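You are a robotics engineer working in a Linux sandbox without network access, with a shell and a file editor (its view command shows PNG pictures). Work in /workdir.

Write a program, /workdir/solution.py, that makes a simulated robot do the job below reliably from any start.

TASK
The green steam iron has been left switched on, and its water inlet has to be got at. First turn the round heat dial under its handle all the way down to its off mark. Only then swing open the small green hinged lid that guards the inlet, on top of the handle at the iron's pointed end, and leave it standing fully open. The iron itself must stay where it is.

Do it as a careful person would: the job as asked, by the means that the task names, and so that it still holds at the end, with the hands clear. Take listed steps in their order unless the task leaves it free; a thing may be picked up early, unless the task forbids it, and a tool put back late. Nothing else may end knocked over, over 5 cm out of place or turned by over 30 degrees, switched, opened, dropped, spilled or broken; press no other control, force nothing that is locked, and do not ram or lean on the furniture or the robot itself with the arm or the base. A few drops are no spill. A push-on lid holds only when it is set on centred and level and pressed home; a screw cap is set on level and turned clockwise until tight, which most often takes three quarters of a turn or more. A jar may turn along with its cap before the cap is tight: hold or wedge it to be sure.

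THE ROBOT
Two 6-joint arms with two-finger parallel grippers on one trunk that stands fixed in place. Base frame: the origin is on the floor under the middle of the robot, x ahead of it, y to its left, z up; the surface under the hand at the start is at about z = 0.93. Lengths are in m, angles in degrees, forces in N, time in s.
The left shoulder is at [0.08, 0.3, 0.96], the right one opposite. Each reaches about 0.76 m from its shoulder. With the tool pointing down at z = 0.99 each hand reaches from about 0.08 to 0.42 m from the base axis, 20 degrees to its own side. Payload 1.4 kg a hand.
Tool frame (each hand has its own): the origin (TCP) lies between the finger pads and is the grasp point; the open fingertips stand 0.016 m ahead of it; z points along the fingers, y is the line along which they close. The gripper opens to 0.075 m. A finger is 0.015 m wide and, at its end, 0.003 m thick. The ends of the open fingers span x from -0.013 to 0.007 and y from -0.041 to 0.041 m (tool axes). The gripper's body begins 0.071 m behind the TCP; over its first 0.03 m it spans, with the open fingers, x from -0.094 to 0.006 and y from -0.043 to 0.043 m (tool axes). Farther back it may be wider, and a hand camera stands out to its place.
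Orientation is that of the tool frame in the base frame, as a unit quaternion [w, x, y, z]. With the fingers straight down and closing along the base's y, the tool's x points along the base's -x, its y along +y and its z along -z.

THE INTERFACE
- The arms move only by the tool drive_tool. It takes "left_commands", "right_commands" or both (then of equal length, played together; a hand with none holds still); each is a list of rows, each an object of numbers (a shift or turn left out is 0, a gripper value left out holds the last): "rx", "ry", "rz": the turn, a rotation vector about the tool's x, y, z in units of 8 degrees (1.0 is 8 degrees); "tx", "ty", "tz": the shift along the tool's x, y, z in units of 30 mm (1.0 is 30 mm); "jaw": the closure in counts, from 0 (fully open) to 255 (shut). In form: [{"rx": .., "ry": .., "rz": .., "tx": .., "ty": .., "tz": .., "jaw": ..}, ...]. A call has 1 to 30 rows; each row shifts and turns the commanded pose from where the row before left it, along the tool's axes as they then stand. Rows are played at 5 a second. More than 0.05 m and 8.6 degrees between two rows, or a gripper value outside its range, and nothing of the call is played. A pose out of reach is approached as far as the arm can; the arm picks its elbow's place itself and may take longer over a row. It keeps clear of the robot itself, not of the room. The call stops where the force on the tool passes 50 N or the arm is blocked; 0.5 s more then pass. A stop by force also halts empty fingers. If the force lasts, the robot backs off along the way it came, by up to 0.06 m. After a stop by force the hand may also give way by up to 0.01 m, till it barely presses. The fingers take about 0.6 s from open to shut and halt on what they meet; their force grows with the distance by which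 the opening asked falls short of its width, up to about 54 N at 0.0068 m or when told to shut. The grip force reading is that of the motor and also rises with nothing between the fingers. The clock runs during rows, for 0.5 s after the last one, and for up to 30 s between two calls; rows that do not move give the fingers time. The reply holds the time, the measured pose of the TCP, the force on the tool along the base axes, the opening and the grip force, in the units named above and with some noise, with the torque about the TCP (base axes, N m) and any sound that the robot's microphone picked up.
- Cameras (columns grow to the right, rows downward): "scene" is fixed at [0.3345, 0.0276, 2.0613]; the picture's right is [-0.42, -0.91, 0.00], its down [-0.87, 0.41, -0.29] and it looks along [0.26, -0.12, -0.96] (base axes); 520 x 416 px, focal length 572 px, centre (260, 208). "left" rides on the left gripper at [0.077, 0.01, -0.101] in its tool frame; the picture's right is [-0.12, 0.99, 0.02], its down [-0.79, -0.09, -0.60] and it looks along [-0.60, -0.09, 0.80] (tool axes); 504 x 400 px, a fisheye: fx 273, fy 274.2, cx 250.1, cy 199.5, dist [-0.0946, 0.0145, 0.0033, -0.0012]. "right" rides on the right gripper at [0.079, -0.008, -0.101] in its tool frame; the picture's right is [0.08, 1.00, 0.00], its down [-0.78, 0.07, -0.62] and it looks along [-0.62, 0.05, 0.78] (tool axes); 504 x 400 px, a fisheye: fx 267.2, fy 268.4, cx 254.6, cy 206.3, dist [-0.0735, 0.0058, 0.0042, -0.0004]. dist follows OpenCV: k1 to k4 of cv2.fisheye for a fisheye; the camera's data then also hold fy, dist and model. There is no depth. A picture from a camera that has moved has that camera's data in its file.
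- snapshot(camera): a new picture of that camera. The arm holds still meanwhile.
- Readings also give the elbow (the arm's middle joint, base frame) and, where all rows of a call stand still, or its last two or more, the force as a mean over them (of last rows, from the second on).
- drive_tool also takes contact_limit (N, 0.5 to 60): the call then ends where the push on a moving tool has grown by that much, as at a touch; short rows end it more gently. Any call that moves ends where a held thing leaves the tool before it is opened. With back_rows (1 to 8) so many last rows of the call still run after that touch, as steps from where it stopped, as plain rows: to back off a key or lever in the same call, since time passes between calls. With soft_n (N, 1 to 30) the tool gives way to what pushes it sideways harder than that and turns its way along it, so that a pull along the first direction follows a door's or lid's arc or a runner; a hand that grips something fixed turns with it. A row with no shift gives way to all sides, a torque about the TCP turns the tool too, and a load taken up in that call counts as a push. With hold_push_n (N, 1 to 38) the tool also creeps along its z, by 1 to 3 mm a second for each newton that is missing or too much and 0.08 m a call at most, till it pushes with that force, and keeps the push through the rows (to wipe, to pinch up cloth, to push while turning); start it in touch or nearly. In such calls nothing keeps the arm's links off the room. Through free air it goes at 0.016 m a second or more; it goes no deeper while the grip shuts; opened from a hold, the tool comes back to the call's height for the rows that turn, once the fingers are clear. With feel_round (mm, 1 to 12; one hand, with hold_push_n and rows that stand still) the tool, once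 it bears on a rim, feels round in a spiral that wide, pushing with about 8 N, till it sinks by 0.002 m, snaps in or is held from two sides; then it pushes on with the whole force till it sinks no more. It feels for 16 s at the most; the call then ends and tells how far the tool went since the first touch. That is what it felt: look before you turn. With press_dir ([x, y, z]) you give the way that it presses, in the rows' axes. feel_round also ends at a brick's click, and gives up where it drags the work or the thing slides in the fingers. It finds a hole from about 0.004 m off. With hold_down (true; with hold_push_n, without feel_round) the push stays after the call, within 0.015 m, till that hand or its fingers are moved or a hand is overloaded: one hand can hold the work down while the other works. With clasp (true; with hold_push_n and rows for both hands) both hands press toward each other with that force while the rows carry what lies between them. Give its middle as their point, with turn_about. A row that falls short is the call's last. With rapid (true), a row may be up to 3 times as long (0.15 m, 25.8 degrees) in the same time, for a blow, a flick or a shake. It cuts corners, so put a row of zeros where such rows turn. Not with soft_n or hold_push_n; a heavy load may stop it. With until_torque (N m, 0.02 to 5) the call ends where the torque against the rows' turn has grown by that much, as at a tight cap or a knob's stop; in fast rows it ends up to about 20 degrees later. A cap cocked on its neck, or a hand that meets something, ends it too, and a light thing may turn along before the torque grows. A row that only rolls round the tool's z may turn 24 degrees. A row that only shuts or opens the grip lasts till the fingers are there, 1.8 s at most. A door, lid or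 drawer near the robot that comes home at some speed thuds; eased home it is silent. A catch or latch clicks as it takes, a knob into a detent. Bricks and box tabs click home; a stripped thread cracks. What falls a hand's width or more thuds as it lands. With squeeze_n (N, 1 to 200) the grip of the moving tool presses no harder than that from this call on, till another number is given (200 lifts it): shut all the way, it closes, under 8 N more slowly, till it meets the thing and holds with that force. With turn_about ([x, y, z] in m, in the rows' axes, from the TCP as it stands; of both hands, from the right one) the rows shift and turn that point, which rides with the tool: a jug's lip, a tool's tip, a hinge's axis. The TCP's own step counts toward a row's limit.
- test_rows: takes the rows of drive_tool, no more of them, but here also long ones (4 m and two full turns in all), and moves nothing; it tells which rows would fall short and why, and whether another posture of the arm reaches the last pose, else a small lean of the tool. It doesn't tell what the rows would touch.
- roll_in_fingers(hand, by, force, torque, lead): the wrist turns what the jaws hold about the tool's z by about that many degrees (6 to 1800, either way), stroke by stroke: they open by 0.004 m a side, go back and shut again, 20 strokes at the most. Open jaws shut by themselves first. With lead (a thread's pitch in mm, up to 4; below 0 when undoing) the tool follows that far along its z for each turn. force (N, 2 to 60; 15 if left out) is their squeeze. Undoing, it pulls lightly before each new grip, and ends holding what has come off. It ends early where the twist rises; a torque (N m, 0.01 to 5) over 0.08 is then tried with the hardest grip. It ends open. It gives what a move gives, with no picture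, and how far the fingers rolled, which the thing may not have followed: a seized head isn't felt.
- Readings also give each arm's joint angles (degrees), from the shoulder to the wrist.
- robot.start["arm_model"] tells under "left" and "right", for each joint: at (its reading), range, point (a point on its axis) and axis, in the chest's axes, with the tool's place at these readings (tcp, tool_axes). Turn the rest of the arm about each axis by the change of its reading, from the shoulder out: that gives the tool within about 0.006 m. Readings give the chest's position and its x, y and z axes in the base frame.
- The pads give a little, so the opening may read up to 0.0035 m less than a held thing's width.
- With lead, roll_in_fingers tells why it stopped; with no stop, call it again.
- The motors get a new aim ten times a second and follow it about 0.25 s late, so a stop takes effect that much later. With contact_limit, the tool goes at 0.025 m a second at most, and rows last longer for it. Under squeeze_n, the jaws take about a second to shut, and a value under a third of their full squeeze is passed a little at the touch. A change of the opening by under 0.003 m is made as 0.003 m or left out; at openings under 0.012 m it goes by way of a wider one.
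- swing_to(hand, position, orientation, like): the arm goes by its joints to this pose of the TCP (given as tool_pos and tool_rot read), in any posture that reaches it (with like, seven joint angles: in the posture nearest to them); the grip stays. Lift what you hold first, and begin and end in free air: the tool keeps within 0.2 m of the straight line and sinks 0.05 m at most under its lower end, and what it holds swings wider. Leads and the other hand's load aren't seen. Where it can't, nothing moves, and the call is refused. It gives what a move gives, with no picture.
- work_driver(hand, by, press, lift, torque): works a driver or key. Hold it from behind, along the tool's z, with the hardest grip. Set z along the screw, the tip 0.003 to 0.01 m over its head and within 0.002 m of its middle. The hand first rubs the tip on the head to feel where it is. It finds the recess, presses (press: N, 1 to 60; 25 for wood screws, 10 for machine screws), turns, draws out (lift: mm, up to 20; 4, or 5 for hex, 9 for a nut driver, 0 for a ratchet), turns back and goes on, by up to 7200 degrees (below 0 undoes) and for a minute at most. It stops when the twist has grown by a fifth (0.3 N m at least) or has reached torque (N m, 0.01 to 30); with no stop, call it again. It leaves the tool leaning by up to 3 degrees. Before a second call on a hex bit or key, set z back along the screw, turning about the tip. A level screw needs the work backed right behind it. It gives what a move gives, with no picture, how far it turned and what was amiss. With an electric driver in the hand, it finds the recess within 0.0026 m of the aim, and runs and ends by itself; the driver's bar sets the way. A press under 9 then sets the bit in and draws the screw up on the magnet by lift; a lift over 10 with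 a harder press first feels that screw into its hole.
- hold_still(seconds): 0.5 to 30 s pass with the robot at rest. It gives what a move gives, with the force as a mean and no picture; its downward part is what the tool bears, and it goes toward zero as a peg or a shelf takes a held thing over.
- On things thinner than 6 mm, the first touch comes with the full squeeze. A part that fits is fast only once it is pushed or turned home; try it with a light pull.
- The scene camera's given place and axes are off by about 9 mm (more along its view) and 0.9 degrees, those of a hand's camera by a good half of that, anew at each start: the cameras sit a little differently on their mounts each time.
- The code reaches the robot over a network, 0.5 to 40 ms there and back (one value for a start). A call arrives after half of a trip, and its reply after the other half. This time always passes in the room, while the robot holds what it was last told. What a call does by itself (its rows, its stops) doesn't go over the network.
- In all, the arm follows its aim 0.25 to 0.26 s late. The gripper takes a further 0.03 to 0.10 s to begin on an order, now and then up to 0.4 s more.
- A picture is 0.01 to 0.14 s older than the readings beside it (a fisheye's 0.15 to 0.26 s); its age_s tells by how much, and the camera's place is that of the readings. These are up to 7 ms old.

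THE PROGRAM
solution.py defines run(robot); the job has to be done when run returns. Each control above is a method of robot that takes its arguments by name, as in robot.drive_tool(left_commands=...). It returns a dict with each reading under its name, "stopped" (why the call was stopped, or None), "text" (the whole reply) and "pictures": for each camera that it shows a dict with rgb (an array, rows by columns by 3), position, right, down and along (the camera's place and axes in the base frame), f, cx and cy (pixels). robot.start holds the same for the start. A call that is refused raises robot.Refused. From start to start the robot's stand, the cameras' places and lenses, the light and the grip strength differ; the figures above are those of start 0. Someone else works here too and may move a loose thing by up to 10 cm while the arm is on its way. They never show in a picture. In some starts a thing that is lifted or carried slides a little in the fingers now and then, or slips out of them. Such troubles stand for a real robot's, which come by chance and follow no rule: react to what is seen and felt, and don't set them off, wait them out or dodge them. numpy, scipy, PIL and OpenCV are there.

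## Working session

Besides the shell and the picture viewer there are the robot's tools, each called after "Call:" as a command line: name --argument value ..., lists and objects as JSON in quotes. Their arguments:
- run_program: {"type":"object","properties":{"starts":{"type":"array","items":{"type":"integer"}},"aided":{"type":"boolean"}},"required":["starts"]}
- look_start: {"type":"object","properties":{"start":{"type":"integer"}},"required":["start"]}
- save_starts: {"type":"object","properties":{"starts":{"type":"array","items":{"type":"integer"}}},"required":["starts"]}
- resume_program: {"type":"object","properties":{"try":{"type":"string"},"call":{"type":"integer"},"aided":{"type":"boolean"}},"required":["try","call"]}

Start 0 reads:
t: 0.0
left_tool_pos: [0.3053, 0.3011, 1.0331]
left_tool_rot: [0.0, 0.004, 1.0, 0.003]
left_wrist_force: [-0.6, -0.5, 0.1]
left_moment: [-0.03, 0.01, 0.03]
left_gripper_width: 0.075
left_grip_force: 0.1
left_joint angles: [0.1, 4.8, 0.0, 87.5, 87.7, 90.4, -0.3]
left_elbow: [0.1021, 0.3001, 1.2231]
right_tool_pos: [0.2348, -0.4611, 1.034]
right_tool_rot: [-0.006, 0.005, 1.0, 0.0]
right_wrist_force: [-0.1, 1.0, -0.4]
right_moment: [-0.01, -0.04, 0.02]
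right_gripper_width: 0.075
right_grip_force: 0.0
right_joint angles: [-36.2, 1.5, 0.0, 90.9, 88.2, 90.4, -35.6]
right_elbow: [0.0819, -0.3161, 1.2241]
chest position: [-0.0001, 0.0001, 0.96]
chest axes: [[1.0, 0.0, 0.0], [0.0, 1.0, 0.0], [0.0, 0.0, 1.0]]
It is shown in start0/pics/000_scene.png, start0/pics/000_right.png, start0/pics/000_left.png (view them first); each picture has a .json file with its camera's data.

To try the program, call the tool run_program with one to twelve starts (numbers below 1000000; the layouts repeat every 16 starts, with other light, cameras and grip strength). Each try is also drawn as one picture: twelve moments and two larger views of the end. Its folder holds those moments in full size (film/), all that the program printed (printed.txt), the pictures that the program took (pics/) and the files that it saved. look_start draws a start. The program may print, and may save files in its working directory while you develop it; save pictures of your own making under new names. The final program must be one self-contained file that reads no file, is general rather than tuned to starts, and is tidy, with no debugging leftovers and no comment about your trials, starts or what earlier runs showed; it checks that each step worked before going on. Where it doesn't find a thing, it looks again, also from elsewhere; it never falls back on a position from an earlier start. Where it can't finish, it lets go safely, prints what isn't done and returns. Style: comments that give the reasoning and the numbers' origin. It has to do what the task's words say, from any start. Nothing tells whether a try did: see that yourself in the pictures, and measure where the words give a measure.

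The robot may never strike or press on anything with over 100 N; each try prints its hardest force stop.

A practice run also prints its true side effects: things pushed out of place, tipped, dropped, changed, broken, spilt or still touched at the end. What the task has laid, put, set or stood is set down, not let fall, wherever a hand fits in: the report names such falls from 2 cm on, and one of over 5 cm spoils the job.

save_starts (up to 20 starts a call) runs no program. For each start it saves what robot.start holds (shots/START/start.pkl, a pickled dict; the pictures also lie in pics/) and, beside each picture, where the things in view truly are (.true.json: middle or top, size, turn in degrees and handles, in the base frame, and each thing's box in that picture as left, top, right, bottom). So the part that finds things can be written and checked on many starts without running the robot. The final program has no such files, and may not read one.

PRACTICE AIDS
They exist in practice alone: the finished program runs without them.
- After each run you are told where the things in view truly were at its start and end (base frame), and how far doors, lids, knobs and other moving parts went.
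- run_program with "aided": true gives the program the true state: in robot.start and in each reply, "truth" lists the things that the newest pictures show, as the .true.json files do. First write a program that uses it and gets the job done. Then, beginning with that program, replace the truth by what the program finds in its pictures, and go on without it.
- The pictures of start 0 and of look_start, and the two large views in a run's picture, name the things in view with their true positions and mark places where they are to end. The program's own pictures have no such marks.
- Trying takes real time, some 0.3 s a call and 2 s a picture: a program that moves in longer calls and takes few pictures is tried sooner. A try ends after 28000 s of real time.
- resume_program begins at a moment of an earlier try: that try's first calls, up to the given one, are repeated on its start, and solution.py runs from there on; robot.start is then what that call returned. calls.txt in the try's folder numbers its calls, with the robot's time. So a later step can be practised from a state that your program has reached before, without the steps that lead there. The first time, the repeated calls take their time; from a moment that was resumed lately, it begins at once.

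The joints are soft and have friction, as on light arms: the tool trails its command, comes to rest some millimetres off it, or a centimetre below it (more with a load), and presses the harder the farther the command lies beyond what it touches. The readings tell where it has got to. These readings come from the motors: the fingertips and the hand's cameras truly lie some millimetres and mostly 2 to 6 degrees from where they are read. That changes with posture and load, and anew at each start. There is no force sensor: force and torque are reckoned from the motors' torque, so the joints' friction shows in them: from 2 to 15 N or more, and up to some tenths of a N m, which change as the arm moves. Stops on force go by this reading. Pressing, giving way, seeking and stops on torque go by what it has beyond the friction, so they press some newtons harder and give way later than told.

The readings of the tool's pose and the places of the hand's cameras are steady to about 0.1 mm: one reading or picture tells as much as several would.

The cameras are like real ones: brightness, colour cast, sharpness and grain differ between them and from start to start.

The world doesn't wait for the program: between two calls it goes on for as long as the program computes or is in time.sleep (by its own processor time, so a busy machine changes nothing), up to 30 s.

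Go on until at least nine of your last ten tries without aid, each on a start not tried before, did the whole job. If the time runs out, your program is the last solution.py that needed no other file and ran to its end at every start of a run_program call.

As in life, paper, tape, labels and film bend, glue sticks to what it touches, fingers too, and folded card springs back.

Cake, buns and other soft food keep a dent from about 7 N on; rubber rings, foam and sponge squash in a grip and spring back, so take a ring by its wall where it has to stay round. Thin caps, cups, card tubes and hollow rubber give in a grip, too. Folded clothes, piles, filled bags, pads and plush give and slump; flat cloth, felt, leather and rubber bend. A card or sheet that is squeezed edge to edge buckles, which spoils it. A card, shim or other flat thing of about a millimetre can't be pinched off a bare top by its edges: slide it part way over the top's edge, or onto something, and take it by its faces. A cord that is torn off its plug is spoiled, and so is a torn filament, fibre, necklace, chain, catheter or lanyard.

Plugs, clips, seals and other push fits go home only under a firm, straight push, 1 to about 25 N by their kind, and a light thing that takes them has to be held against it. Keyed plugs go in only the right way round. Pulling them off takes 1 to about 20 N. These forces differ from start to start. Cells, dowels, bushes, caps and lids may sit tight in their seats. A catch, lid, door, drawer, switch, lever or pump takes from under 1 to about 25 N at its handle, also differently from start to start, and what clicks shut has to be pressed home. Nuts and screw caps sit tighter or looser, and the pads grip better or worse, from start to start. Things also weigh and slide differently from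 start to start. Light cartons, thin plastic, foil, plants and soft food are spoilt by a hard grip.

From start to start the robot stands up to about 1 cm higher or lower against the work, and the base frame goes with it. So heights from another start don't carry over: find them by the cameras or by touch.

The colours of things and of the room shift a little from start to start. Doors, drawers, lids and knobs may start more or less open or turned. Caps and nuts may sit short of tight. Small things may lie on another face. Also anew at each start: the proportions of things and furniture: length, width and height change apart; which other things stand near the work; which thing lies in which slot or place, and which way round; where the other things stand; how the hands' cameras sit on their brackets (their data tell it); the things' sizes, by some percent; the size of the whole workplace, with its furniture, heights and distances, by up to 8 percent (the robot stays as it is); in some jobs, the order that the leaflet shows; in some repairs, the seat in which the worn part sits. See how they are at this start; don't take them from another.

```bash
cd /workdir && ls -laR . | head -50 && cat start0/pics/*.json
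```

```text
.:
total 16
drwxr-xr-x  4 agent agent 4096 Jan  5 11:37 .
drwxr-xr-x 22 root  root  4096 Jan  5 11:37 ..
drwxr-xr-x  2 agent agent 4096 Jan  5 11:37 pics
drwxr-xr-x  3 agent agent 4096 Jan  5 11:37 start0

./pics:
total 8
drwxr-xr-x 2 agent agent 4096 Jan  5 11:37 .
drwxr-xr-x 4 agent agent 4096 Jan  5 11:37 ..

./start0:
total 12
drwxr-xr-x 3 agent agent 4096 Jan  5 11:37 .
drwxr-xr-x 4 agent agent 4096 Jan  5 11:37 ..
drwxr-xr-x 2 agent agent 4096 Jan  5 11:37 pics

./start0/pics:
total 992
drwxr-xr-x 2 agent agent   4096 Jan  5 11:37 .
drwxr-xr-x 3 agent agent   4096 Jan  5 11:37 ..
-rw-r--r-- 1 agent agent    277 Jan  1  1970 000_left.json
-rw-r--r-- 1 agent agent 276924 Jan  1  1970 000_left.png
-rw-r--r-- 1 agent agent    274 Jan  1  1970 000_right.json
-rw-r--r-- 1 agent agent 293080 Jan  1  1970 000_right.png
-rw-r--r-- 1 agent agent    198 Jan  1  1970 000_scene.json
-rw-r--r-- 1 agent agent 420969 Jan  1  1970 000_scene.png
{"position": [0.2281, 0.3106, 1.1341], "right": [0.1314, 0.9913, -0.0092], "down": [0.7926, -0.0995, 0.6016], "along": [0.5954, -0.0863, -0.7988], "f": 273.0, "cx": 250.1, "cy": 199.5, "fy": 274.2, "dist": [-0.0946, 0.0145, 0.0033, -0.0012], "model": "fisheye", "age_s": 0.181}{"position": [0.1559, -0.4672, 1.136], "right": [-0.074, 0.9973, -0.0036], "down": [0.7886, 0.0607, 0.612], "along": [0.6105, 0.0424, -0.7909], "f": 267.2, "cx": 254.6, "cy": 206.3, "fy": 268.4, "dist": [-0.0735, 0.0058, 0.0042, -0.0004], "model": "fisheye", "age_s": 0.166}{"position": [0.3345, 0.0276, 2.0613], "right": [-0.4244, -0.9055, 0.0], "down": [-0.8662, 0.406, -0.2914], "along": [0.2638, -0.1237, -0.9566], "f": 571.5, "cx": 260.0, "cy": 208.0, "age_s": 0.077}
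```

View /workdir/start0/pics/000_scene.png

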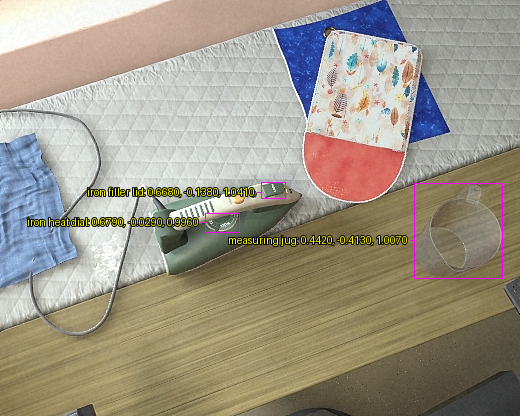

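View /workdir/start0/pics/000_right.png

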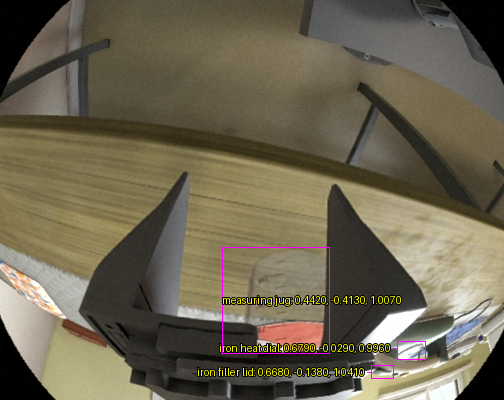

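View /workdir/start0/pics/000_left.png

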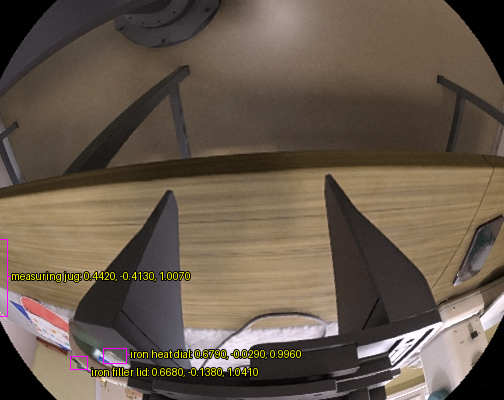

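Call:
save_starts --starts '[0,1,2,3,4,5,6,7,8,9,10,11,12,13,14,15,16,17,18,19]'

```text
shots/0: start.pkl, pics/000_scene.true.json, pics/000_right.true.json, pics/000_left.true.json
shots/1: start.pkl, pics/000_scene.true.json, pics/000_right.true.json, pics/000_left.true.json
shots/2: start.pkl, pics/000_scene.true.json, pics/000_right.true.json, pics/000_left.true.json
shots/3: start.pkl, pics/000_scene.true.json, pics/000_right.true.json, pics/000_left.true.json
shots/4: start.pkl, pics/000_scene.true.json, pics/000_right.true.json, pics/000_left.true.json
shots/5: start.pkl, pics/000_scene.true.json, pics/000_right.true.json, pics/000_left.true.json
shots/6: start.pkl, pics/000_scene.true.json, pics/000_right.true.json, pics/000_left.true.json
shots/7: start.pkl, pics/000_scene.true.json, pics/000_right.true.json, pics/000_left.true.json
shots/8: start.pkl, pics/000_scene.true.json, pics/000_right.true.json, pics/000_left.true.json
shots/9: start.pkl, pics/000_scene.true.json, pics/000_right.true.json, pics/000_left.true.json
shots/10: start.pkl, pics/000_scene.true.json, pics/000_right.true.json, pics/000_left.true.json
shots/11: start.pkl, pics/000_scene.true.json, pics/000_right.true.json, pics/000_left.true.json
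shots/12: start.pkl, pics/000_scene.true.json, pics/000_right.true.json, pics/000_left.true.json
shots/13: start.pkl, pics/000_scene.true.json, pics/000_right.true.json, pics/000_left.true.json
shots/14: start.pkl, pics/000_scene.true.json, pics/000_right.true.json, pics/000_left.true.json
shots/15: start.pkl, pics/000_scene.true.json, pics/000_right.true.json, pics/000_left.true.json
shots/16: start.pkl, pics/000_scene.true.json, pics/000_right.true.json, pics/000_left.true.json
shots/17: start.pkl, pics/000_scene.true.json, pics/000_right.true.json, pics/000_left.true.json
shots/18: start.pkl, pics/000_scene.true.json, pics/000_right.true.json, pics/000_left.true.json
shots/19: start.pkl, pics/000_scene.true.json, pics/000_right.true.json, pics/000_left.true.json
```

```bash
cd /workdir && ls -R shots | head -40; cat shots/0/pics/*scene*.true.json; nproc; free -g; python3 -V; pip list 2>/dev/null
```

```text
shots:
0
1
10
11
12
13
14
15
16
17
18
19
2
3
4
5
6
7
8
9

shots/0:
pics
start.pkl

shots/0/pics:
000_left.json
000_left.png
000_left.true.json
000_right.json
000_right.png
000_right.true.json
000_scene.json
000_scene.png
000_scene.true.json

shots/1:
pics
start.pkl
{"time_s": 0.0, "things": [{"name": "iron heat dial", "centre": [0.679, -0.029, 0.996], "handles": [[0.679, -0.03, 0.997]], "moves": "turns", "axis": [0.0, 0.0, 1.0], "pivot": [0.679, -0.03, 0.994], "now": 90.0, "shut_open": [0.0, 270.0], "box": [205, 213, 239, 232]}, {"name": "iron filler lid", "centre": [0.668, -0.138, 1.041], "handles": [[0.666, -0.158, 1.035]], "moves": "turns", "axis": [-0.99, 0.1, 0.0], "pivot": [0.67, -0.118, 1.047], "now": 15.0, "shut_open": [0.0, 85.0], "box": [261, 182, 285, 198]}, {"name": "measuring jug", "centre": [0.442, -0.413, 1.007], "size": [0.184, 0.127, 0.154], "yaw":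 -46.0, "tilt": 0, "foot_top_z": [0.93, 1.084], "handles": [[0.501, -0.475, 1.015]], "box": [414, 183, 502, 278]}]}2
               total        used        free      shared  buff/cache   available
Mem:               3           0           3           0           0           3
Swap:              0           0           0
Python 3.13.15
```

```bash
cd /workdir && cat > mont.py <<'E'
import pickle, json, numpy as np, cv2
ims=[]
for s in range(20):
    d=pickle.load(open(f'shots/{s}/start.pkl','rb'))
    t=json.load(open(f'shots/{s}/pics/000_scene.true.json'))
    print(s, d['left_tool_pos'], d['right_tool_pos'], np.round(d['pictures']['scene']['position'],3), d['pictures']['scene']['f'])
    for th in t['things']:
        print('   ',{k:v for k,v in th.items() if k not in('moves','shut_open')})
    ims.append(d['pictures']['scene']['rgb'][:,:,::-1])
for k in range(2):
    cv2.imwrite(f'm{k}.png',np.vstack([np.hstack(ims[k*9+i*3:k*9+i*3+3]) for i in range(3)]))
d=pickle.load(open(f'shots/0/start.pkl','rb'))
for k,v in d.items():
    if k!='pictures': print(k,':',v)
print({k:(v if k!='rgb' else v.shape) for k,v in d['pictures']['left'].items()})
E
python3 mont.py; python3 -c "
import cv2,scipy,numpy,PIL;print(cv2.__version__,scipy.__version__,numpy.__version__)"; python3 -c "import torch"; python3 -c "import mujoco"; python3 -c "import matplotlib"; python3 -c "import sklearn"; which gcc g++
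```

```text
0 [0.3053, 0.3011, 1.0331] [0.2348, -0.4611, 1.034] [0.334 0.028 2.061] 571.5
    {'name': 'iron heat dial', 'centre': [0.679, -0.029, 0.996], 'handles': [[0.679, -0.03, 0.997]], 'axis': [0.0, 0.0, 1.0], 'pivot': [0.679, -0.03, 0.994], 'now': 90.0, 'box': [205, 213, 239, 232]}
    {'name': 'iron filler lid', 'centre': [0.668, -0.138, 1.041], 'handles': [[0.666, -0.158, 1.035]], 'axis': [-0.99, 0.1, 0.0], 'pivot': [0.67, -0.118, 1.047], 'now': 15.0, 'box': [261, 182, 285, 198]}
    {'name': 'measuring jug', 'centre': [0.442, -0.413, 1.007], 'size': [0.184, 0.127, 0.154], 'yaw': -46.0, 'tilt': 0, 'foot_top_z': [0.93, 1.084], 'handles': [[0.501, -0.475, 1.015]], 'box': [414, 183, 502, 278]}
1 [0.3987, 0.297, 0.8851] [0.3969, -0.3019, 0.8848] [0.299 0.074 1.878] 563.1
    {'name': 'iron heat dial', 'centre': [0.682, 0.048, 0.913], 'handles': [[0.682, 0.047, 0.914]], 'axis': [0.0, 0.0, 1.0], 'pivot': [0.682, 0.047, 0.911], 'now': 90.0, 'box': [146, 161, 179, 182]}
    {'name': 'iron filler lid', 'centre': [0.67, -0.052, 0.954], 'handles': [[0.668, -0.071, 0.948]], 'axis': [-0.99, 0.11, 0.0], 'pivot': [0.672, -0.034, 0.959], 'now': 15.0, 'box': [197, 127, 222, 144]}
    {'name': 'steam iron', 'centre': [0.68, 0.031, 0.913], 'size': [0.287, 0.13, 0.121], 'yaw': -96.0, 'tilt': 0, 'foot_top_z': [0.853, 0.973], 'box': [92, 129, 242, 229]}
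    {'name': 'flap pocket', 'centre': [0.791, -0.321, 0.857], 'corners': [[0.96, -0.34, 0.857], [0.677, -0.145, 0.854], [0.597, -0.241, 0.854], [0.841, -0.483, 0.856]], 'top_z': 0.865, 'own_corners': [[0.711, -0.146, 0.854], [0.604, -0.274, 0.854], [0.834, -0.482, 0.856], [0.957, -0.333, 0.857]], 'lies_open': 1.0, 'box': [239, 0, 351, 145]}
    {'name': 'iron spray button', 'centre': [0.675, -0.015, 0.965], 'axis': [0.03, 0.25, -0.97], 'now': -0.0, 'box': [186, 137, 194, 145]}
    {'name': 'iron steam button', 'centre': [0.678, 0.012, 0.971], 'axis': [0.02, 0.16, -0.99], 'now': -0.0, 'box': [169, 140, 182, 152]}
    {'name': 'mobile phone', 'centre': [0.571, 0.675, 0.857], 'size': [0.066, 0.139, 0.009], 'yaw': -68.0, 'tilt': 0, 'foot_top_z': [0.853, 0.861]}
2 [0.3063, 0.2979, 0.8845] [0.3034, -0.2978, 0.884] [ 0.192 -0.01   1.92 ] 504.7
    {'name': 'iron heat dial', 'centre': [0.715, -0.021, 0.971], 'handles': [[0.715, -0.021, 0.972]], 'axis': [0.0, 0.0, 1.0], 'pivot': [0.715, -0.021, 0.969], 'now': 90.0, 'box': [263, 158, 294, 177]}
    {'name': 'iron filler lid', 'centre': [0.712, -0.127, 1.015], 'handles': [[0.712, -0.147, 1.009]], 'axis': [-1.0, 0.02, 0.0], 'pivot': [0.713, -0.108, 1.021], 'now': 15.0, 'box': [321, 149, 341, 163]}
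    {'name': 'measuring jug', 'centre': [0.515, -0.431, 0.982], 'size': [0.18, 0.124, 0.15], 'yaw': 137.0, 'tilt': 0, 'foot_top_z': [0.907, 1.057], 'handles': [[0.454, -0.374, 0.99]], 'box': [450, 213, 520, 300]}
    {'name': 'mobile phone', 'centre': [0.474, 0.621, 0.912], 'size': [0.074, 0.158, 0.01], 'yaw': -88.0, 'tilt': 0, 'foot_top_z': [0.907, 0.917]}
3 [0.3049, 0.3014, 1.0329] [0.2383, -0.4619, 1.0344] [ 0.147 -0.108  1.979] 494.0
    {'name': 'iron heat dial', 'centre': [0.682, -0.014, 0.965], 'handles': [[0.682, -0.014, 0.967]], 'axis': [0.0, 0.0, 1.0], 'pivot': [0.682, -0.014, 0.963], 'now': 90.0, 'box': [239, 146, 268, 164]}
    {'name': 'iron filler lid', 'centre': [0.679, -0.12, 1.009], 'handles': [[0.678, -0.139, 1.003]], 'axis': [-1.0, 0.03, 0.0], 'pivot': [0.679, -0.1, 1.014], 'now': 15.0, 'box': [291, 141, 311, 156]}
    {'name': 'measuring jug', 'centre': [0.468, -0.415, 0.976], 'size': [0.178, 0.123, 0.149], 'yaw': 32.0, 'tilt': 0, 'foot_top_z': [0.902, 1.051], 'handles': [[0.537, -0.371, 0.984]], 'box': [400, 219, 479, 304]}
4 [0.3932, 0.299, 0.8892] [0.3064, -0.2982, 0.8844] [0.254 0.017 1.864] 571.5
    {'name': 'iron heat dial', 'centre': [0.652, 0.044, 0.879], 'handles': [[0.652, 0.044, 0.881]], 'axis': [0.0, 0.0, 1.0], 'pivot': [0.652, 0.044, 0.878], 'now': 90.0, 'box': [278, 202, 311, 222]}
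    {'name': 'iron filler lid', 'centre': [0.656, -0.053, 0.92], 'handles': [[0.657, -0.071, 0.914]], 'axis': [-1.0, -0.04, 0.0], 'pivot': [0.655, -0.035, 0.925], 'now': 15.0, 'box': [339, 200, 361, 217]}
    {'name': 'measuring jug', 'centre': [0.497, -0.381, 0.89], 'size': [0.164, 0.113, 0.137], 'yaw': 75.0, 'tilt': 0, 'foot_top_z': [0.821, 0.958], 'handles': [[0.516, -0.307, 0.896]], 'box': [469, 315, 520, 352]}
    {'name': 'mobile phone', 'centre': [0.418, 0.604, 0.825], 'size': [0.073, 0.138, 0.008], 'yaw': -59.0, 'tilt': 0, 'foot_top_z': [0.821, 0.83]}
    {'name': 'steam iron', 'centre': [0.653, 0.028, 0.88], 'size': [0.278, 0.127, 0.117], 'yaw': -88.0, 'tilt': 0, 'foot_top_z': [0.821, 0.938], 'box': [223, 160, 374, 245]}
    {'name': 'iron cord', 'centre': [0.778, 0.29, 0.856], 'corners': [[1.024, 0.659, 0.834], [0.965, 0.678, 0.882], [0.526, 0.124, 0.857], [0.714, 0.014, 0.929]], 'top_z': 0.939, 'box': [66, 0, 323, 265]}
    {'name': 'iron steam button', 'centre': [0.653, 0.009, 0.936], 'axis': [-0.01, 0.16, -0.99], 'now': -0.0, 'box': [310, 193, 323, 204]}
    {'name': 'iron spray button', 'centre': [0.654, -0.017, 0.931], 'axis': [-0.01, 0.25, -0.97], 'now': -0.0, 'box': [327, 199, 335, 206]}
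    {'name': 'lining piece', 'centre': [0.797, 0.43, 0.822], 'corners': [[0.94, 0.339, 0.824], [0.915, 0.555, 0.822], [0.645, 0.53, 0.822], [0.672, 0.308, 0.822]], 'top_z': 0.83, 'own_corners': [[0.645, 0.53, 0.822], [0.672, 0.308, 0.822], [0.94, 0.339, 0.824], [0.915, 0.555, 0.822]], 'lies_open': 0.96, 'box': [54, 48, 191, 174]}
5 [0.397, 0.3006, 0.8848] [0.3063, -0.3002, 0.8846] [ 0.172 -0.018  1.859] 533.9
    {'name': 'iron heat dial', 'centre': [0.7, 0.062, 0.893], 'handles': [[0.7, 0.062, 0.894]], 'axis': [0.0, 0.0, 1.0], 'pivot': [0.7, 0.062, 0.891], 'now': 90.0, 'box': [220, 156, 250, 173]}
    {'name': 'iron filler lid', 'centre': [0.707, -0.036, 0.934], 'handles': [[0.709, -0.054, 0.928]], 'axis': [-1.0, -0.07, 0.0], 'pivot': [0.706, -0.018, 0.939], 'now': 15.0, 'box': [274, 142, 294, 155]}
    {'name': 'measuring jug', 'centre': [0.53, -0.356, 0.903], 'size': [0.166, 0.115, 0.139], 'yaw': 21.0, 'tilt': 0, 'foot_top_z': [0.834, 0.973], 'handles': [[0.601, -0.328, 0.91]], 'box': [415, 200, 496, 285]}
    {'name': 'steam iron', 'centre': [0.701, 0.046, 0.893], 'size': [0.282, 0.128, 0.119], 'yaw': -86.0, 'tilt': 0, 'foot_top_z': [0.834, 0.953], 'box': [176, 124, 309, 198]}
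    {'name': 'mobile phone', 'centre': [0.46, 0.695, 0.838], 'size': [0.069, 0.142, 0.008], 'yaw': -82.0, 'tilt': 0, 'foot_top_z': [0.834, 0.842]}
    {'name': 'iron steam button', 'centre': [0.703, 0.027, 0.95], 'axis': [-0.01, 0.16, -0.99], 'now': -0.0, 'box': [247, 140, 257, 150]}
    {'name': 'iron cord', 'centre': [0.821, 0.306, 0.868], 'corners': [[1.053, 0.691, 0.849], [0.995, 0.715, 0.896], [0.565, 0.099, 0.89], [0.693, 0.053, 0.956]], 'top_z': 0.957, 'box': [0, 26, 240, 223]}
    {'name': 'iron spray button', 'centre': [0.705, 0.0, 0.945], 'axis': [-0.02, 0.25, -0.97], 'now': -0.0, 'box': [262, 143, 269, 149]}
6 [0.3056, 0.3013, 1.0334] [0.2367, -0.4623, 1.0344] [-0.013  0.058  2.32 ] 571.5
    {'name': 'iron heat dial', 'centre': [0.677, -0.048, 0.987], 'handles': [[0.677, -0.049, 0.988]], 'axis': [0.0, 0.0, 1.0], 'pivot': [0.677, -0.049, 0.985], 'now': 90.0, 'box': [283, 185, 309, 200]}
    {'name': 'iron filler lid', 'centre': [0.673, -0.156, 1.031], 'handles': [[0.672, -0.176, 1.025]], 'axis': [-1.0, 0.03, 0.0], 'pivot': [0.674, -0.136, 1.037], 'now': 15.0, 'box': [331, 176, 347, 187]}
    {'name': 'measuring jug', 'centre': [0.457, -0.495, 0.998], 'size': [0.181, 0.125, 0.151], 'yaw': 163.0, 'tilt': 0, 'foot_top_z': [0.923, 1.074], 'handles': [[0.377, -0.47, 1.006]], 'box': [451, 223, 520, 306]}
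    {'name': 'mobile phone', 'centre': [0.495, 0.59, 0.927], 'size': [0.082, 0.149, 0.009], 'yaw': -132.0, 'tilt': 0, 'foot_top_z': [0.923, 0.932], 'box': [13, 230, 77, 288]}
7 [0.3971, 0.3, 0.8858] [0.3978, -0.3004, 0.8842] [ 0.129 -0.113  2.204] 342.5
    {'name': 'iron heat dial', 'centre': [0.202, -0.835, 1.012], 'handles': [[0.201, -0.835, 1.014]], 'axis': [0.0, 0.0, 1.0], 'pivot': [0.201, -0.835, 1.01], 'now': 90.0, 'box': [306, 104, 324, 117]}
    {'name': 'iron filler lid', 'centre': [0.092, -0.841, 1.058], 'handles': [[0.071, -0.842, 1.051]], 'axis': [-0.06, 1.0, 0.0], 'pivot': [0.112, -0.84, 1.063], 'now': 15.0, 'box': [340, 106, 352, 116]}
8 [0.3032, 0.2979, 1.032] [0.2397, -0.4628, 1.0347] [ 0.463 -0.011  2.034] 571.5
    {'name': 'iron heat dial', 'centre': [0.697, -0.048, 0.966], 'handles': [[0.697, -0.048, 0.967]], 'axis': [0.0, 0.0, 1.0], 'pivot': [0.697, -0.048, 0.964], 'now': 90.0, 'box': [132, 233, 168, 264]}
    {'name': 'iron filler lid', 'centre': [0.685, -0.154, 1.01], 'handles': [[0.683, -0.173, 1.003]], 'axis': [-0.99, 0.11, 0.0], 'pivot': [0.687, -0.134, 1.015], 'now': 15.0, 'box': [158, 179, 178, 203]}
9 [0.3968, 0.3013, 0.886] [0.3027, -0.3025, 0.8842] [0.192 0.078 1.849] 538.3
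    {'name': 'iron heat dial', 'centre': [0.722, 0.036, 0.886], 'handles': [[0.722, 0.035, 0.887]], 'axis': [0.0, 0.0, 1.0], 'pivot': [0.722, 0.035, 0.884], 'now': 90.0, 'box': [170, 161, 201, 180]}
    {'name': 'iron filler lid', 'centre': [0.719, -0.062, 0.926], 'handles': [[0.718, -0.08, 0.92]], 'axis': [-1.0, 0.04, 0.0], 'pivot': [0.719, -0.044, 0.931], 'now': 15.0, 'box': [219, 136, 240, 149]}
    {'name': 'measuring jug', 'centre': [0.548, -0.244, 0.896], 'size': [0.164, 0.114, 0.137], 'yaw': 61.0, 'tilt': 0, 'foot_top_z': [0.828, 0.965], 'handles': [[0.584, -0.177, 0.903]], 'box': [305, 149, 396, 226]}
    {'name': 'mobile phone', 'centre': [0.548, 0.602, 0.832], 'size': [0.074, 0.143, 0.008], 'yaw': -125.0, 'tilt': 0, 'foot_top_z': [0.828, 0.836]}
    {'name': 'steam iron', 'centre': [0.722, 0.02, 0.886], 'size': [0.279, 0.127, 0.117], 'yaw': -92.0, 'tilt': 0, 'foot_top_z': [0.828, 0.945], 'box': [124, 138, 258, 218]}
    {'name': 'iron cord', 'centre': [0.838, 0.286, 0.865], 'corners': [[1.138, 0.623, 0.851], [1.083, 0.645, 0.889], [0.574, 0.123, 0.872], [0.737, 0.032, 0.944]], 'top_z': 0.951, 'box': [0, 113, 186, 265]}
    {'name': 'iron steam button', 'centre': [0.721, 0.001, 0.943], 'axis': [0.01, 0.16, -0.99], 'now': -0.0, 'box': [193, 142, 204, 152]}
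10 [0.3988, 0.2994, 0.8856] [0.3059, -0.3026, 0.8844] [0.412 0.028 1.924] 571.5
    {'name': 'iron heat dial', 'centre': [0.718, -0.054, 0.912], 'handles': [[0.718, -0.054, 0.913]], 'axis': [0.0, 0.0, 1.0], 'pivot': [0.718, -0.054, 0.91], 'now': 90.0, 'box': [187, 188, 219, 210]}
    {'name': 'iron filler lid', 'centre': [0.708, -0.153, 0.953], 'handles': [[0.707, -0.171, 0.947]], 'axis': [-1.0, 0.1, 0.0], 'pivot': [0.71, -0.135, 0.958], 'now': 15.0, 'box': [236, 153, 260, 170]}
    {'name': 'measuring jug', 'centre': [0.521, -0.308, 0.922], 'size': [0.167, 0.116, 0.14], 'yaw': 132.0, 'tilt': 0, 'foot_top_z': [0.852, 0.992], 'handles': [[0.469, -0.25, 0.929]], 'box': [348, 146, 423, 250]}
    {'name': 'mobile phone', 'centre': [0.61, 0.605, 0.856], 'size': [0.071, 0.154, 0.008], 'yaw': -104.0, 'tilt': 0, 'foot_top_z': [0.852, 0.86]}
11 [0.3049, 0.3025, 1.0322] [0.237, -0.4635, 1.0348] [0.125 0.044 2.015] 488.3
    {'name': 'iron heat dial', 'centre': [0.7, 0.047, 0.996], 'handles': [[0.7, 0.047, 0.998]], 'axis': [0.0, 0.0, 1.0], 'pivot': [0.7, 0.047, 0.994], 'now': 90.0, 'box': [123, 154, 152, 175]}
    {'name': 'iron filler lid', 'centre': [0.703, -0.062, 1.041], 'handles': [[0.704, -0.082, 1.035]], 'axis': [-1.0, -0.02, 0.0], 'pivot': [0.703, -0.042, 1.047], 'now': 15.0, 'box': [165, 124, 186, 138]}
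    {'name': 'measuring jug', 'centre': [0.521, -0.344, 1.008], 'size': [0.184, 0.128, 0.154], 'yaw': 60.0, 'tilt': 0, 'foot_top_z': [0.931, 1.085], 'handles': [[0.563, -0.27, 1.015]], 'box': [283, 101, 368, 178]}
12 [0.3987, 0.2972, 0.8855] [0.3973, -0.3009, 0.8841] [0.298 0.182 1.845] 490.3
    {'name': 'iron heat dial', 'centre': [0.66, 0.024, 0.904], 'handles': [[0.66, 0.023, 0.906]], 'axis': [0.0, 0.0, 1.0], 'pivot': [0.66, 0.023, 0.903], 'now': 90.0, 'box': [167, 184, 192, 208]}
    {'name': 'iron filler lid', 'centre': [0.661, -0.076, 0.946], 'handles': [[0.661, -0.095, 0.94]], 'axis': [-1.0, -0.01, 0.0], 'pivot': [0.661, -0.058, 0.951], 'now': 15.0, 'box': [196, 144, 216, 160]}
    {'name': 'mobile phone', 'centre': [0.452, 0.593, 0.849], 'size': [0.074, 0.144, 0.008], 'yaw': -31.0, 'tilt': 0, 'foot_top_z': [0.845, 0.853]}
    {'name': 'steam iron', 'centre': [0.66, 0.007, 0.905], 'size': [0.286, 0.13, 0.12], 'yaw': -90.0, 'tilt': 0, 'foot_top_z': [0.845, 0.965], 'box': [117, 147, 230, 262]}
    {'name': 'iron spray button', 'centre': [0.661, -0.039, 0.957], 'axis': [0.0, 0.25, -0.97], 'now': -0.0, 'box': [190, 158, 197, 165]}
    {'name': 'iron steam button', 'centre': [0.661, -0.012, 0.962], 'axis': [0.0, 0.16, -0.99], 'now': -0.0, 'box': [179, 165, 190, 175]}
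    {'name': 'flap pocket', 'centre': [0.812, -0.327, 0.849], 'corners': [[0.981, -0.326, 0.849], [0.678, -0.167, 0.846], [0.611, -0.272, 0.846], [0.881, -0.482, 0.848]], 'top_z': 0.857, 'own_corners': [[0.712, -0.164, 0.846], [0.622, -0.304, 0.846], [0.874, -0.481, 0.848], [0.978, -0.319, 0.849]], 'lies_open': 1.0, 'box': [184, 3, 292, 142]}
    {'name': 'iron cord', 'centre': [0.828, 0.341, 0.858], 'corners': [[1.043, 0.475, 0.843], [1.035, 0.663, 0.902], [0.547, 0.321, 0.849], [0.712, 0.124, 0.948]], 'top_z': 0.951, 'box': [0, 185, 133, 355]}
    {'name': 'lining piece', 'centre': [0.821, 0.415, 0.846], 'corners': [[0.964, 0.317, 0.848], [0.945, 0.54, 0.845], [0.667, 0.522, 0.846], [0.688, 0.294, 0.845]], 'top_z': 0.853, 'own_corners': [[0.667, 0.522, 0.846], [0.688, 0.294, 0.845], [0.964, 0.317, 0.848], [0.945, 0.54, 0.845]], 'lies_open': 0.96, 'box': [0, 224, 79, 378]}
13 [0.2371, 0.4633, 1.0344] [0.2927, -0.3777, 0.8846] [ 0.237 -0.116  2.041] 554.1
    {'name': 'iron heat dial', 'centre': [0.701, 0.035, 0.989], 'handles': [[0.701, 0.034, 0.99]], 'axis': [0.0, 0.0, 1.0], 'pivot': [0.701, 0.034, 0.987], 'now': 90.0, 'box': [346, 209, 375, 235]}
    {'name': 'iron filler lid', 'centre': [0.71, -0.073, 1.033], 'handles': [[0.711, -0.093, 1.027]], 'axis': [-1.0, -0.08, 0.0], 'pivot': [0.708, -0.053, 1.039], 'now': 15.0, 'box': [400, 231, 422, 253]}
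    {'name': 'measuring jug', 'centre': [0.545, -0.277, 1.0], 'size': [0.181, 0.126, 0.152], 'yaw': -88.0, 'tilt': 0, 'foot_top_z': [0.924, 1.076], 'handles': [[0.548, -0.361, 1.007]], 'box': [397, 336, 499, 416]}
    {'name': 'mobile phone', 'centre': [0.456, 0.711, 0.928], 'size': [0.079, 0.148, 0.009], 'yaw': -88.0, 'tilt': 0, 'foot_top_z': [0.924, 0.933], 'box': [43, 89, 104, 143]}
    {'name': 'wallet', 'centre': [0.388, 0.838, 0.934], 'size': [0.112, 0.095, 0.02], 'yaw': -92.0, 'tilt': 0, 'foot_top_z': [0.924, 0.944], 'box': [0, 76, 44, 129]}
14 [0.3065, 0.3002, 1.0329] [0.2363, -0.4635, 1.0346] [0.098 0.185 2.324] 571.5
    {'name': 'iron heat dial', 'centre': [0.675, 0.034, 0.976], 'handles': [[0.675, 0.033, 0.977]], 'axis': [0.0, 0.0, 1.0], 'pivot': [0.675, 0.033, 0.974], 'now': 90.0, 'box': [141, 223, 165, 243]}
    {'name': 'iron filler lid', 'centre': [0.676, -0.074, 1.02], 'handles': [[0.676, -0.094, 1.013]], 'axis': [-1.0, -0.01, 0.0], 'pivot': [0.676, -0.054, 1.025], 'now': 15.0, 'box': [171, 190, 189, 204]}
    {'name': 'measuring jug', 'centre': [0.498, -0.396, 0.987], 'size': [0.181, 0.125, 0.151], 'yaw': -176.0, 'tilt': 0, 'foot_top_z': [0.911, 1.062], 'handles': [[0.414, -0.402, 0.994]], 'box': [293, 132, 350, 198]}
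    {'name': 'mobile phone', 'centre': [0.454, 0.699, 0.916], 'size': [0.073, 0.171, 0.01], 'yaw': -91.0, 'tilt': 0, 'foot_top_z': [0.911, 0.921]}
15 [0.3064, 0.3003, 1.0333] [0.238, -0.4612, 1.0343] [ 0.338 -0.024  2.097] 571.5
    {'name': 'iron heat dial', 'centre': [0.689, 0.023, 1.007], 'handles': [[0.689, 0.023, 1.008]], 'axis': [0.0, 0.0, 1.0], 'pivot': [0.689, 0.023, 1.005], 'now': 90.0, 'box': [215, 199, 249, 214]}
    {'name': 'iron filler lid', 'centre': [0.695, -0.086, 1.052], 'handles': [[0.697, -0.107, 1.046]], 'axis': [-1.0, -0.06, 0.0], 'pivot': [0.694, -0.066, 1.058], 'now': 15.0, 'box': [275, 178, 298, 191]}
    {'name': 'measuring jug', 'centre': [0.515, -0.351, 1.019], 'size': [0.184, 0.128, 0.154], 'yaw': 2.0, 'tilt': 0, 'foot_top_z': [0.941, 1.096], 'handles': [[0.6, -0.348, 1.026]], 'box': [394, 220, 479, 319]}
    {'name': 'mobile phone', 'centre': [0.425, 0.687, 0.946], 'size': [0.083, 0.165, 0.009], 'yaw': -75.0, 'tilt': 0, 'foot_top_z': [0.941, 0.95]}
16 [0.3056, 0.2996, 1.0328] [0.2347, -0.4611, 1.0339] [ 0.52  -0.017  2.074] 571.5
    {'name': 'iron heat dial', 'centre': [0.679, -0.029, 0.996], 'handles': [[0.679, -0.03, 0.997]], 'axis': [0.0, 0.0, 1.0], 'pivot': [0.679, -0.03, 0.994], 'now': 90.0, 'box': [177, 177, 214, 212]}
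    {'name': 'iron filler lid', 'centre': [0.668, -0.138, 1.041], 'handles': [[0.666, -0.158, 1.035]], 'axis': [-0.99, 0.1, 0.0], 'pivot': [0.67, -0.118, 1.047], 'now': 15.0, 'box': [218, 135, 242, 158]}
    {'name': 'measuring jug', 'centre': [0.442, -0.413, 1.007], 'size': [0.184, 0.127, 0.154], 'yaw': -46.0, 'tilt': 0, 'foot_top_z': [0.93, 1.084], 'handles': [[0.501, -0.475, 1.015]], 'box': [378, 38, 462, 139]}
17 [0.3992, 0.3032, 0.8857] [0.3968, -0.3012, 0.8845] [ 0.229 -0.115  1.855] 507.7
    {'name': 'iron heat dial', 'centre': [0.682, 0.048, 0.913], 'handles': [[0.682, 0.047, 0.914]], 'axis': [0.0, 0.0, 1.0], 'pivot': [0.682, 0.047, 0.911], 'now': 90.0, 'box': [288, 164, 315, 187]}
    {'name': 'iron filler lid', 'centre': [0.67, -0.052, 0.954], 'handles': [[0.668, -0.071, 0.948]], 'axis': [-0.99, 0.11, 0.0], 'pivot': [0.672, -0.034, 0.959], 'now': 15.0, 'box': [336, 180, 357, 200]}
    {'name': 'steam iron', 'centre': [0.68, 0.031, 0.913], 'size': [0.287, 0.13, 0.121], 'yaw': -96.0, 'tilt': 0, 'foot_top_z': [0.853, 0.973], 'box': [238, 117, 365, 226]}
    {'name': 'flap pocket', 'centre': [0.791, -0.321, 0.857], 'corners': [[0.96, -0.34, 0.857], [0.677, -0.145, 0.854], [0.597, -0.241, 0.854], [0.841, -0.483, 0.856]], 'top_z': 0.865, 'own_corners': [[0.711, -0.146, 0.854], [0.604, -0.274, 0.854], [0.834, -0.482, 0.856], [0.957, -0.333, 0.857]], 'lies_open': 1.0, 'box': [378, 164, 520, 289]}
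    {'name': 'iron spray button', 'centre': [0.675, -0.015, 0.965], 'axis': [0.03, 0.25, -0.97], 'now': -0.0, 'box': [329, 174, 336, 181]}
    {'name': 'mobile phone', 'centre': [0.571, 0.675, 0.857], 'size': [0.066, 0.139, 0.009], 'yaw': -68.0, 'tilt': 0, 'foot_top_z': [0.853, 0.861], 'box': [20, 72, 64, 125]}
    {'name': 'iron steam button', 'centre': [0.678, 0.012, 0.971], 'axis': [0.02, 0.16, -0.99], 'now': -0.0, 'box': [315, 164, 327, 174]}
18 [0.3069, 0.3012, 0.8848] [0.3035, -0.2979, 0.8841] [0.205 0.019 1.925] 497.4
    {'name': 'iron heat dial', 'centre': [0.715, -0.021, 0.971], 'handles': [[0.715, -0.021, 0.972]], 'axis': [0.0, 0.0, 1.0], 'pivot': [0.715, -0.021, 0.969], 'now': 90.0, 'box': [232, 151, 264, 168]}
    {'name': 'iron filler lid', 'centre': [0.712, -0.127, 1.015], 'handles': [[0.712, -0.147, 1.009]], 'axis': [-1.0, 0.02, 0.0], 'pivot': [0.713, -0.108, 1.021], 'now': 15.0, 'box': [288, 133, 309, 145]}
    {'name': 'measuring jug', 'centre': [0.515, -0.431, 0.982], 'size': [0.18, 0.124, 0.15], 'yaw': 137.0, 'tilt': 0, 'foot_top_z': [0.907, 1.057], 'handles': [[0.454, -0.374, 0.99]], 'box': [427, 168, 513, 258]}
    {'name': 'mobile phone', 'centre': [0.474, 0.621, 0.912], 'size': [0.074, 0.158, 0.01], 'yaw': -88.0, 'tilt': 0, 'foot_top_z': [0.907, 0.917]}
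19 [0.3049, 0.3024, 1.0331] [0.2384, -0.4621, 1.0345] [ 0.316 -0.179  2.021] 571.5
    {'name': 'iron heat dial', 'centre': [0.682, -0.014, 0.965], 'handles': [[0.682, -0.014, 0.967]], 'axis': [0.0, 0.0, 1.0], 'pivot': [0.682, -0.014, 0.963], 'now': 90.0, 'box': [258, 189, 289, 212]}
    {'name': 'iron filler lid', 'centre': [0.679, -0.12, 1.009], 'handles': [[0.678, -0.139, 1.003]], 'axis': [-1.0, 0.03, 0.0], 'pivot': [0.679, -0.1, 1.014], 'now': 15.0, 'box': [314, 201, 339, 222]}
    {'name': 'measuring jug', 'centre': [0.468, -0.415, 0.976], 'size': [0.178, 0.123, 0.149], 'yaw': 32.0, 'tilt': 0, 'foot_top_z': [0.902, 1.051], 'handles': [[0.537, -0.371, 0.984]], 'box': [396, 339, 489, 416]}
stopped : None
text : t: 0.0
left_tool_pos: [0.3053, 0.3011, 1.0331]
left_tool_rot: [0.0, 0.004, 1.0, 0.003]
left_wrist_force: [-0.6, -0.5, 0.1]
left_moment: [-0.03, 0.01, 0.03]
left_gripper_width: 0.075
left_grip_force: 0.1
left_joint angles: [0.1, 4.8, 0.0, 87.5, 87.7, 90.4, -0.3]
left_elbow: [0.1021, 0.3001, 1.2231]
right_tool_pos: [0.2348, -0.4611, 1.034]
right_tool_rot: [-0.006, 0.005, 1.0, 0.0]
right_wrist_force: [-0.1, 1.0, -0.4]
right_moment: [-0.01, -0.04, 0.02]
right_gripper_width: 0.075
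right_grip_force: 0.0
right_joint angles: [-36.2, 1.5, 0.0, 90.9, 88.2, 90.4, -35.6]
right_elbow: [0.0819, -0.3161, 1.2241]
chest position: [-0.0001, 0.0001, 0.96]
chest axes: [[1.0, 0.0, 0.0], [0.0, 1.0, 0.0], [0.0, 0.0, 1.0]]
t : 0.0
left_tool_pos : [0.3053, 0.3011, 1.0331]
left_tool_rot : [0.0, 0.004, 1.0, 0.003]
left_wrist_force : [-0.6, -0.5, 0.1]
left_moment : [-0.03, 0.01, 0.03]
left_gripper_width : 0.075
left_grip_force : 0.1
left_joint angles : [0.1, 4.8, 0.0, 87.5, 87.7, 90.4, -0.3]
left_elbow : [0.1021, 0.3001, 1.2231]
right_tool_pos : [0.2348, -0.4611, 1.034]
right_tool_rot : [-0.006, 0.005, 1.0, 0.0]
right_wrist_force : [-0.1, 1.0, -0.4]
right_moment : [-0.01, -0.04, 0.02]
right_gripper_width : 0.075
right_grip_force : 0.0
right_joint angles : [-36.2, 1.5, 0.0, 90.9, 88.2, 90.4, -35.6]
right_elbow : [0.0819, -0.3161, 1.2241]
chest position : [-0.0001, 0.0001, 0.96]
chest axes : [[1.0, 0.0, 0.0], [0.0, 1.0, 0.0], [0.0, 0.0, 1.0]]
arm_model : {'left': {'at': [0.08, 4.81, 0.0, 87.5, 87.7, 90.43, -0.35], 'range': [[-148.0, 173.0], [-88.0, 118.0], [0.0, 0.0], [2.0, 175.0], [-88.0, 88.0], [2.0, 178.0], [-118.0, 118.0]], 'point': [[0.06, 0.3, -0.0409], [0.08, 0.2999, 0.0], [0.08, 0.2999, 0.0], [0.1021, 0.2999, 0.2631], [0.3493, 0.2996, 0.3132], [0.3888, 0.2995, 0.2392], [0.3493, 0.2999, 0.2039]], 'axis': [[0.0, 0.0, -1.0], [0.0014, 1.0, 0.0], [0.0, 0.0, 0.0], [0.0014, 1.0, 0.0], [0.0014, 1.0, 0.0], [1.0, -0.0014, 0.0], [0.0, -0.0075, 1.0]], 'slides': [False, False, False, False, False, False, False], 'tcp': [0.3053, 0.3012, 0.0729], 'tool_axes': [[-1.0, 0.0075, 0.0001], [0.0075, 0.9999, 0.0075], [0.0, 0.0075, -1.0]]}, 'right': {'at': [-36.2, 1.46, 0.0, 90.92, 88.16, 90.39, -35.64], 'range': [[-148.0, 173.0], [-88.0, 118.0], [0.0, 0.0], [2.0, 175.0], [-88.0, 88.0],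 [2.0, 178.0], [-118.0, 118.0]], 'point': [[0.06, -0.3, -0.0409], [0.0762, -0.3118, 0.0], [0.0762, -0.3118, 0.0], [0.0816, -0.3158, 0.2639], [0.2811, -0.4618, 0.3137], [0.3124, -0.4848, 0.2393], [0.2801, -0.4614, 0.2044]], 'axis': [[0.0, 0.0, 1.0], [0.5907, 0.8069, 0.0], [0.0, 0.0, 0.0], [0.5907, 0.8069, 0.0], [0.5907, 0.8069, 0.0], [-0.8069, 0.5906, 0.0093], [-0.0115, 0.0, -0.9999]], 'slides': [False, False, False, False, False, False, False], 'tcp': [0.2346, -0.461, 0.0739], 'tool_axes': [[-0.9999, 0.0098, 0.0115], [0.0098, 1.0, -0.0002], [-0.0115, 0.0, -0.9999]]}}
{'position': array([0.2281, 0.3106, 1.1341]), 'right': array([ 0.1314,  0.9913, -0.0092]), 'down': array([ 0.7926, -0.0995,  0.6016]), 'along': array([ 0.5954, -0.0863, -0.7988]), 'f': 273.0, 'cx': 250.1, 'cy': 199.5, 'fy': 274.2, 'dist': array([-0.0946,  0.0145,  0.0033, -0.0012]), 'model': 'fisheye', 'age_s': 0.181, 'rgb': (400, 504, 3)}
4.12.0 1.16.1 2.3.5Traceback (most recent call last):
  File "<string>", line 1, in <module>
    import torch
ModuleNotFoundError: No module named 'torch'
Traceback (most recent call last):
  File "<string>", line 1, in <module>
    import matplotlib
ModuleNotFoundError: No module named 'matplotlib'
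Traceback (most recent call last):
  File "<string>", line 1, in <module>
    import sklearn
ModuleNotFoundError: No module named 'sklearn'
which: no gcc in (/usr/local/sbin:/usr/local/bin:/usr/sbin:/usr/bin:/sbin:/bin)
which: no g++ in (/usr/local/sbin:/usr/local/bin:/usr/sbin:/usr/bin:/sbin:/bin)
```

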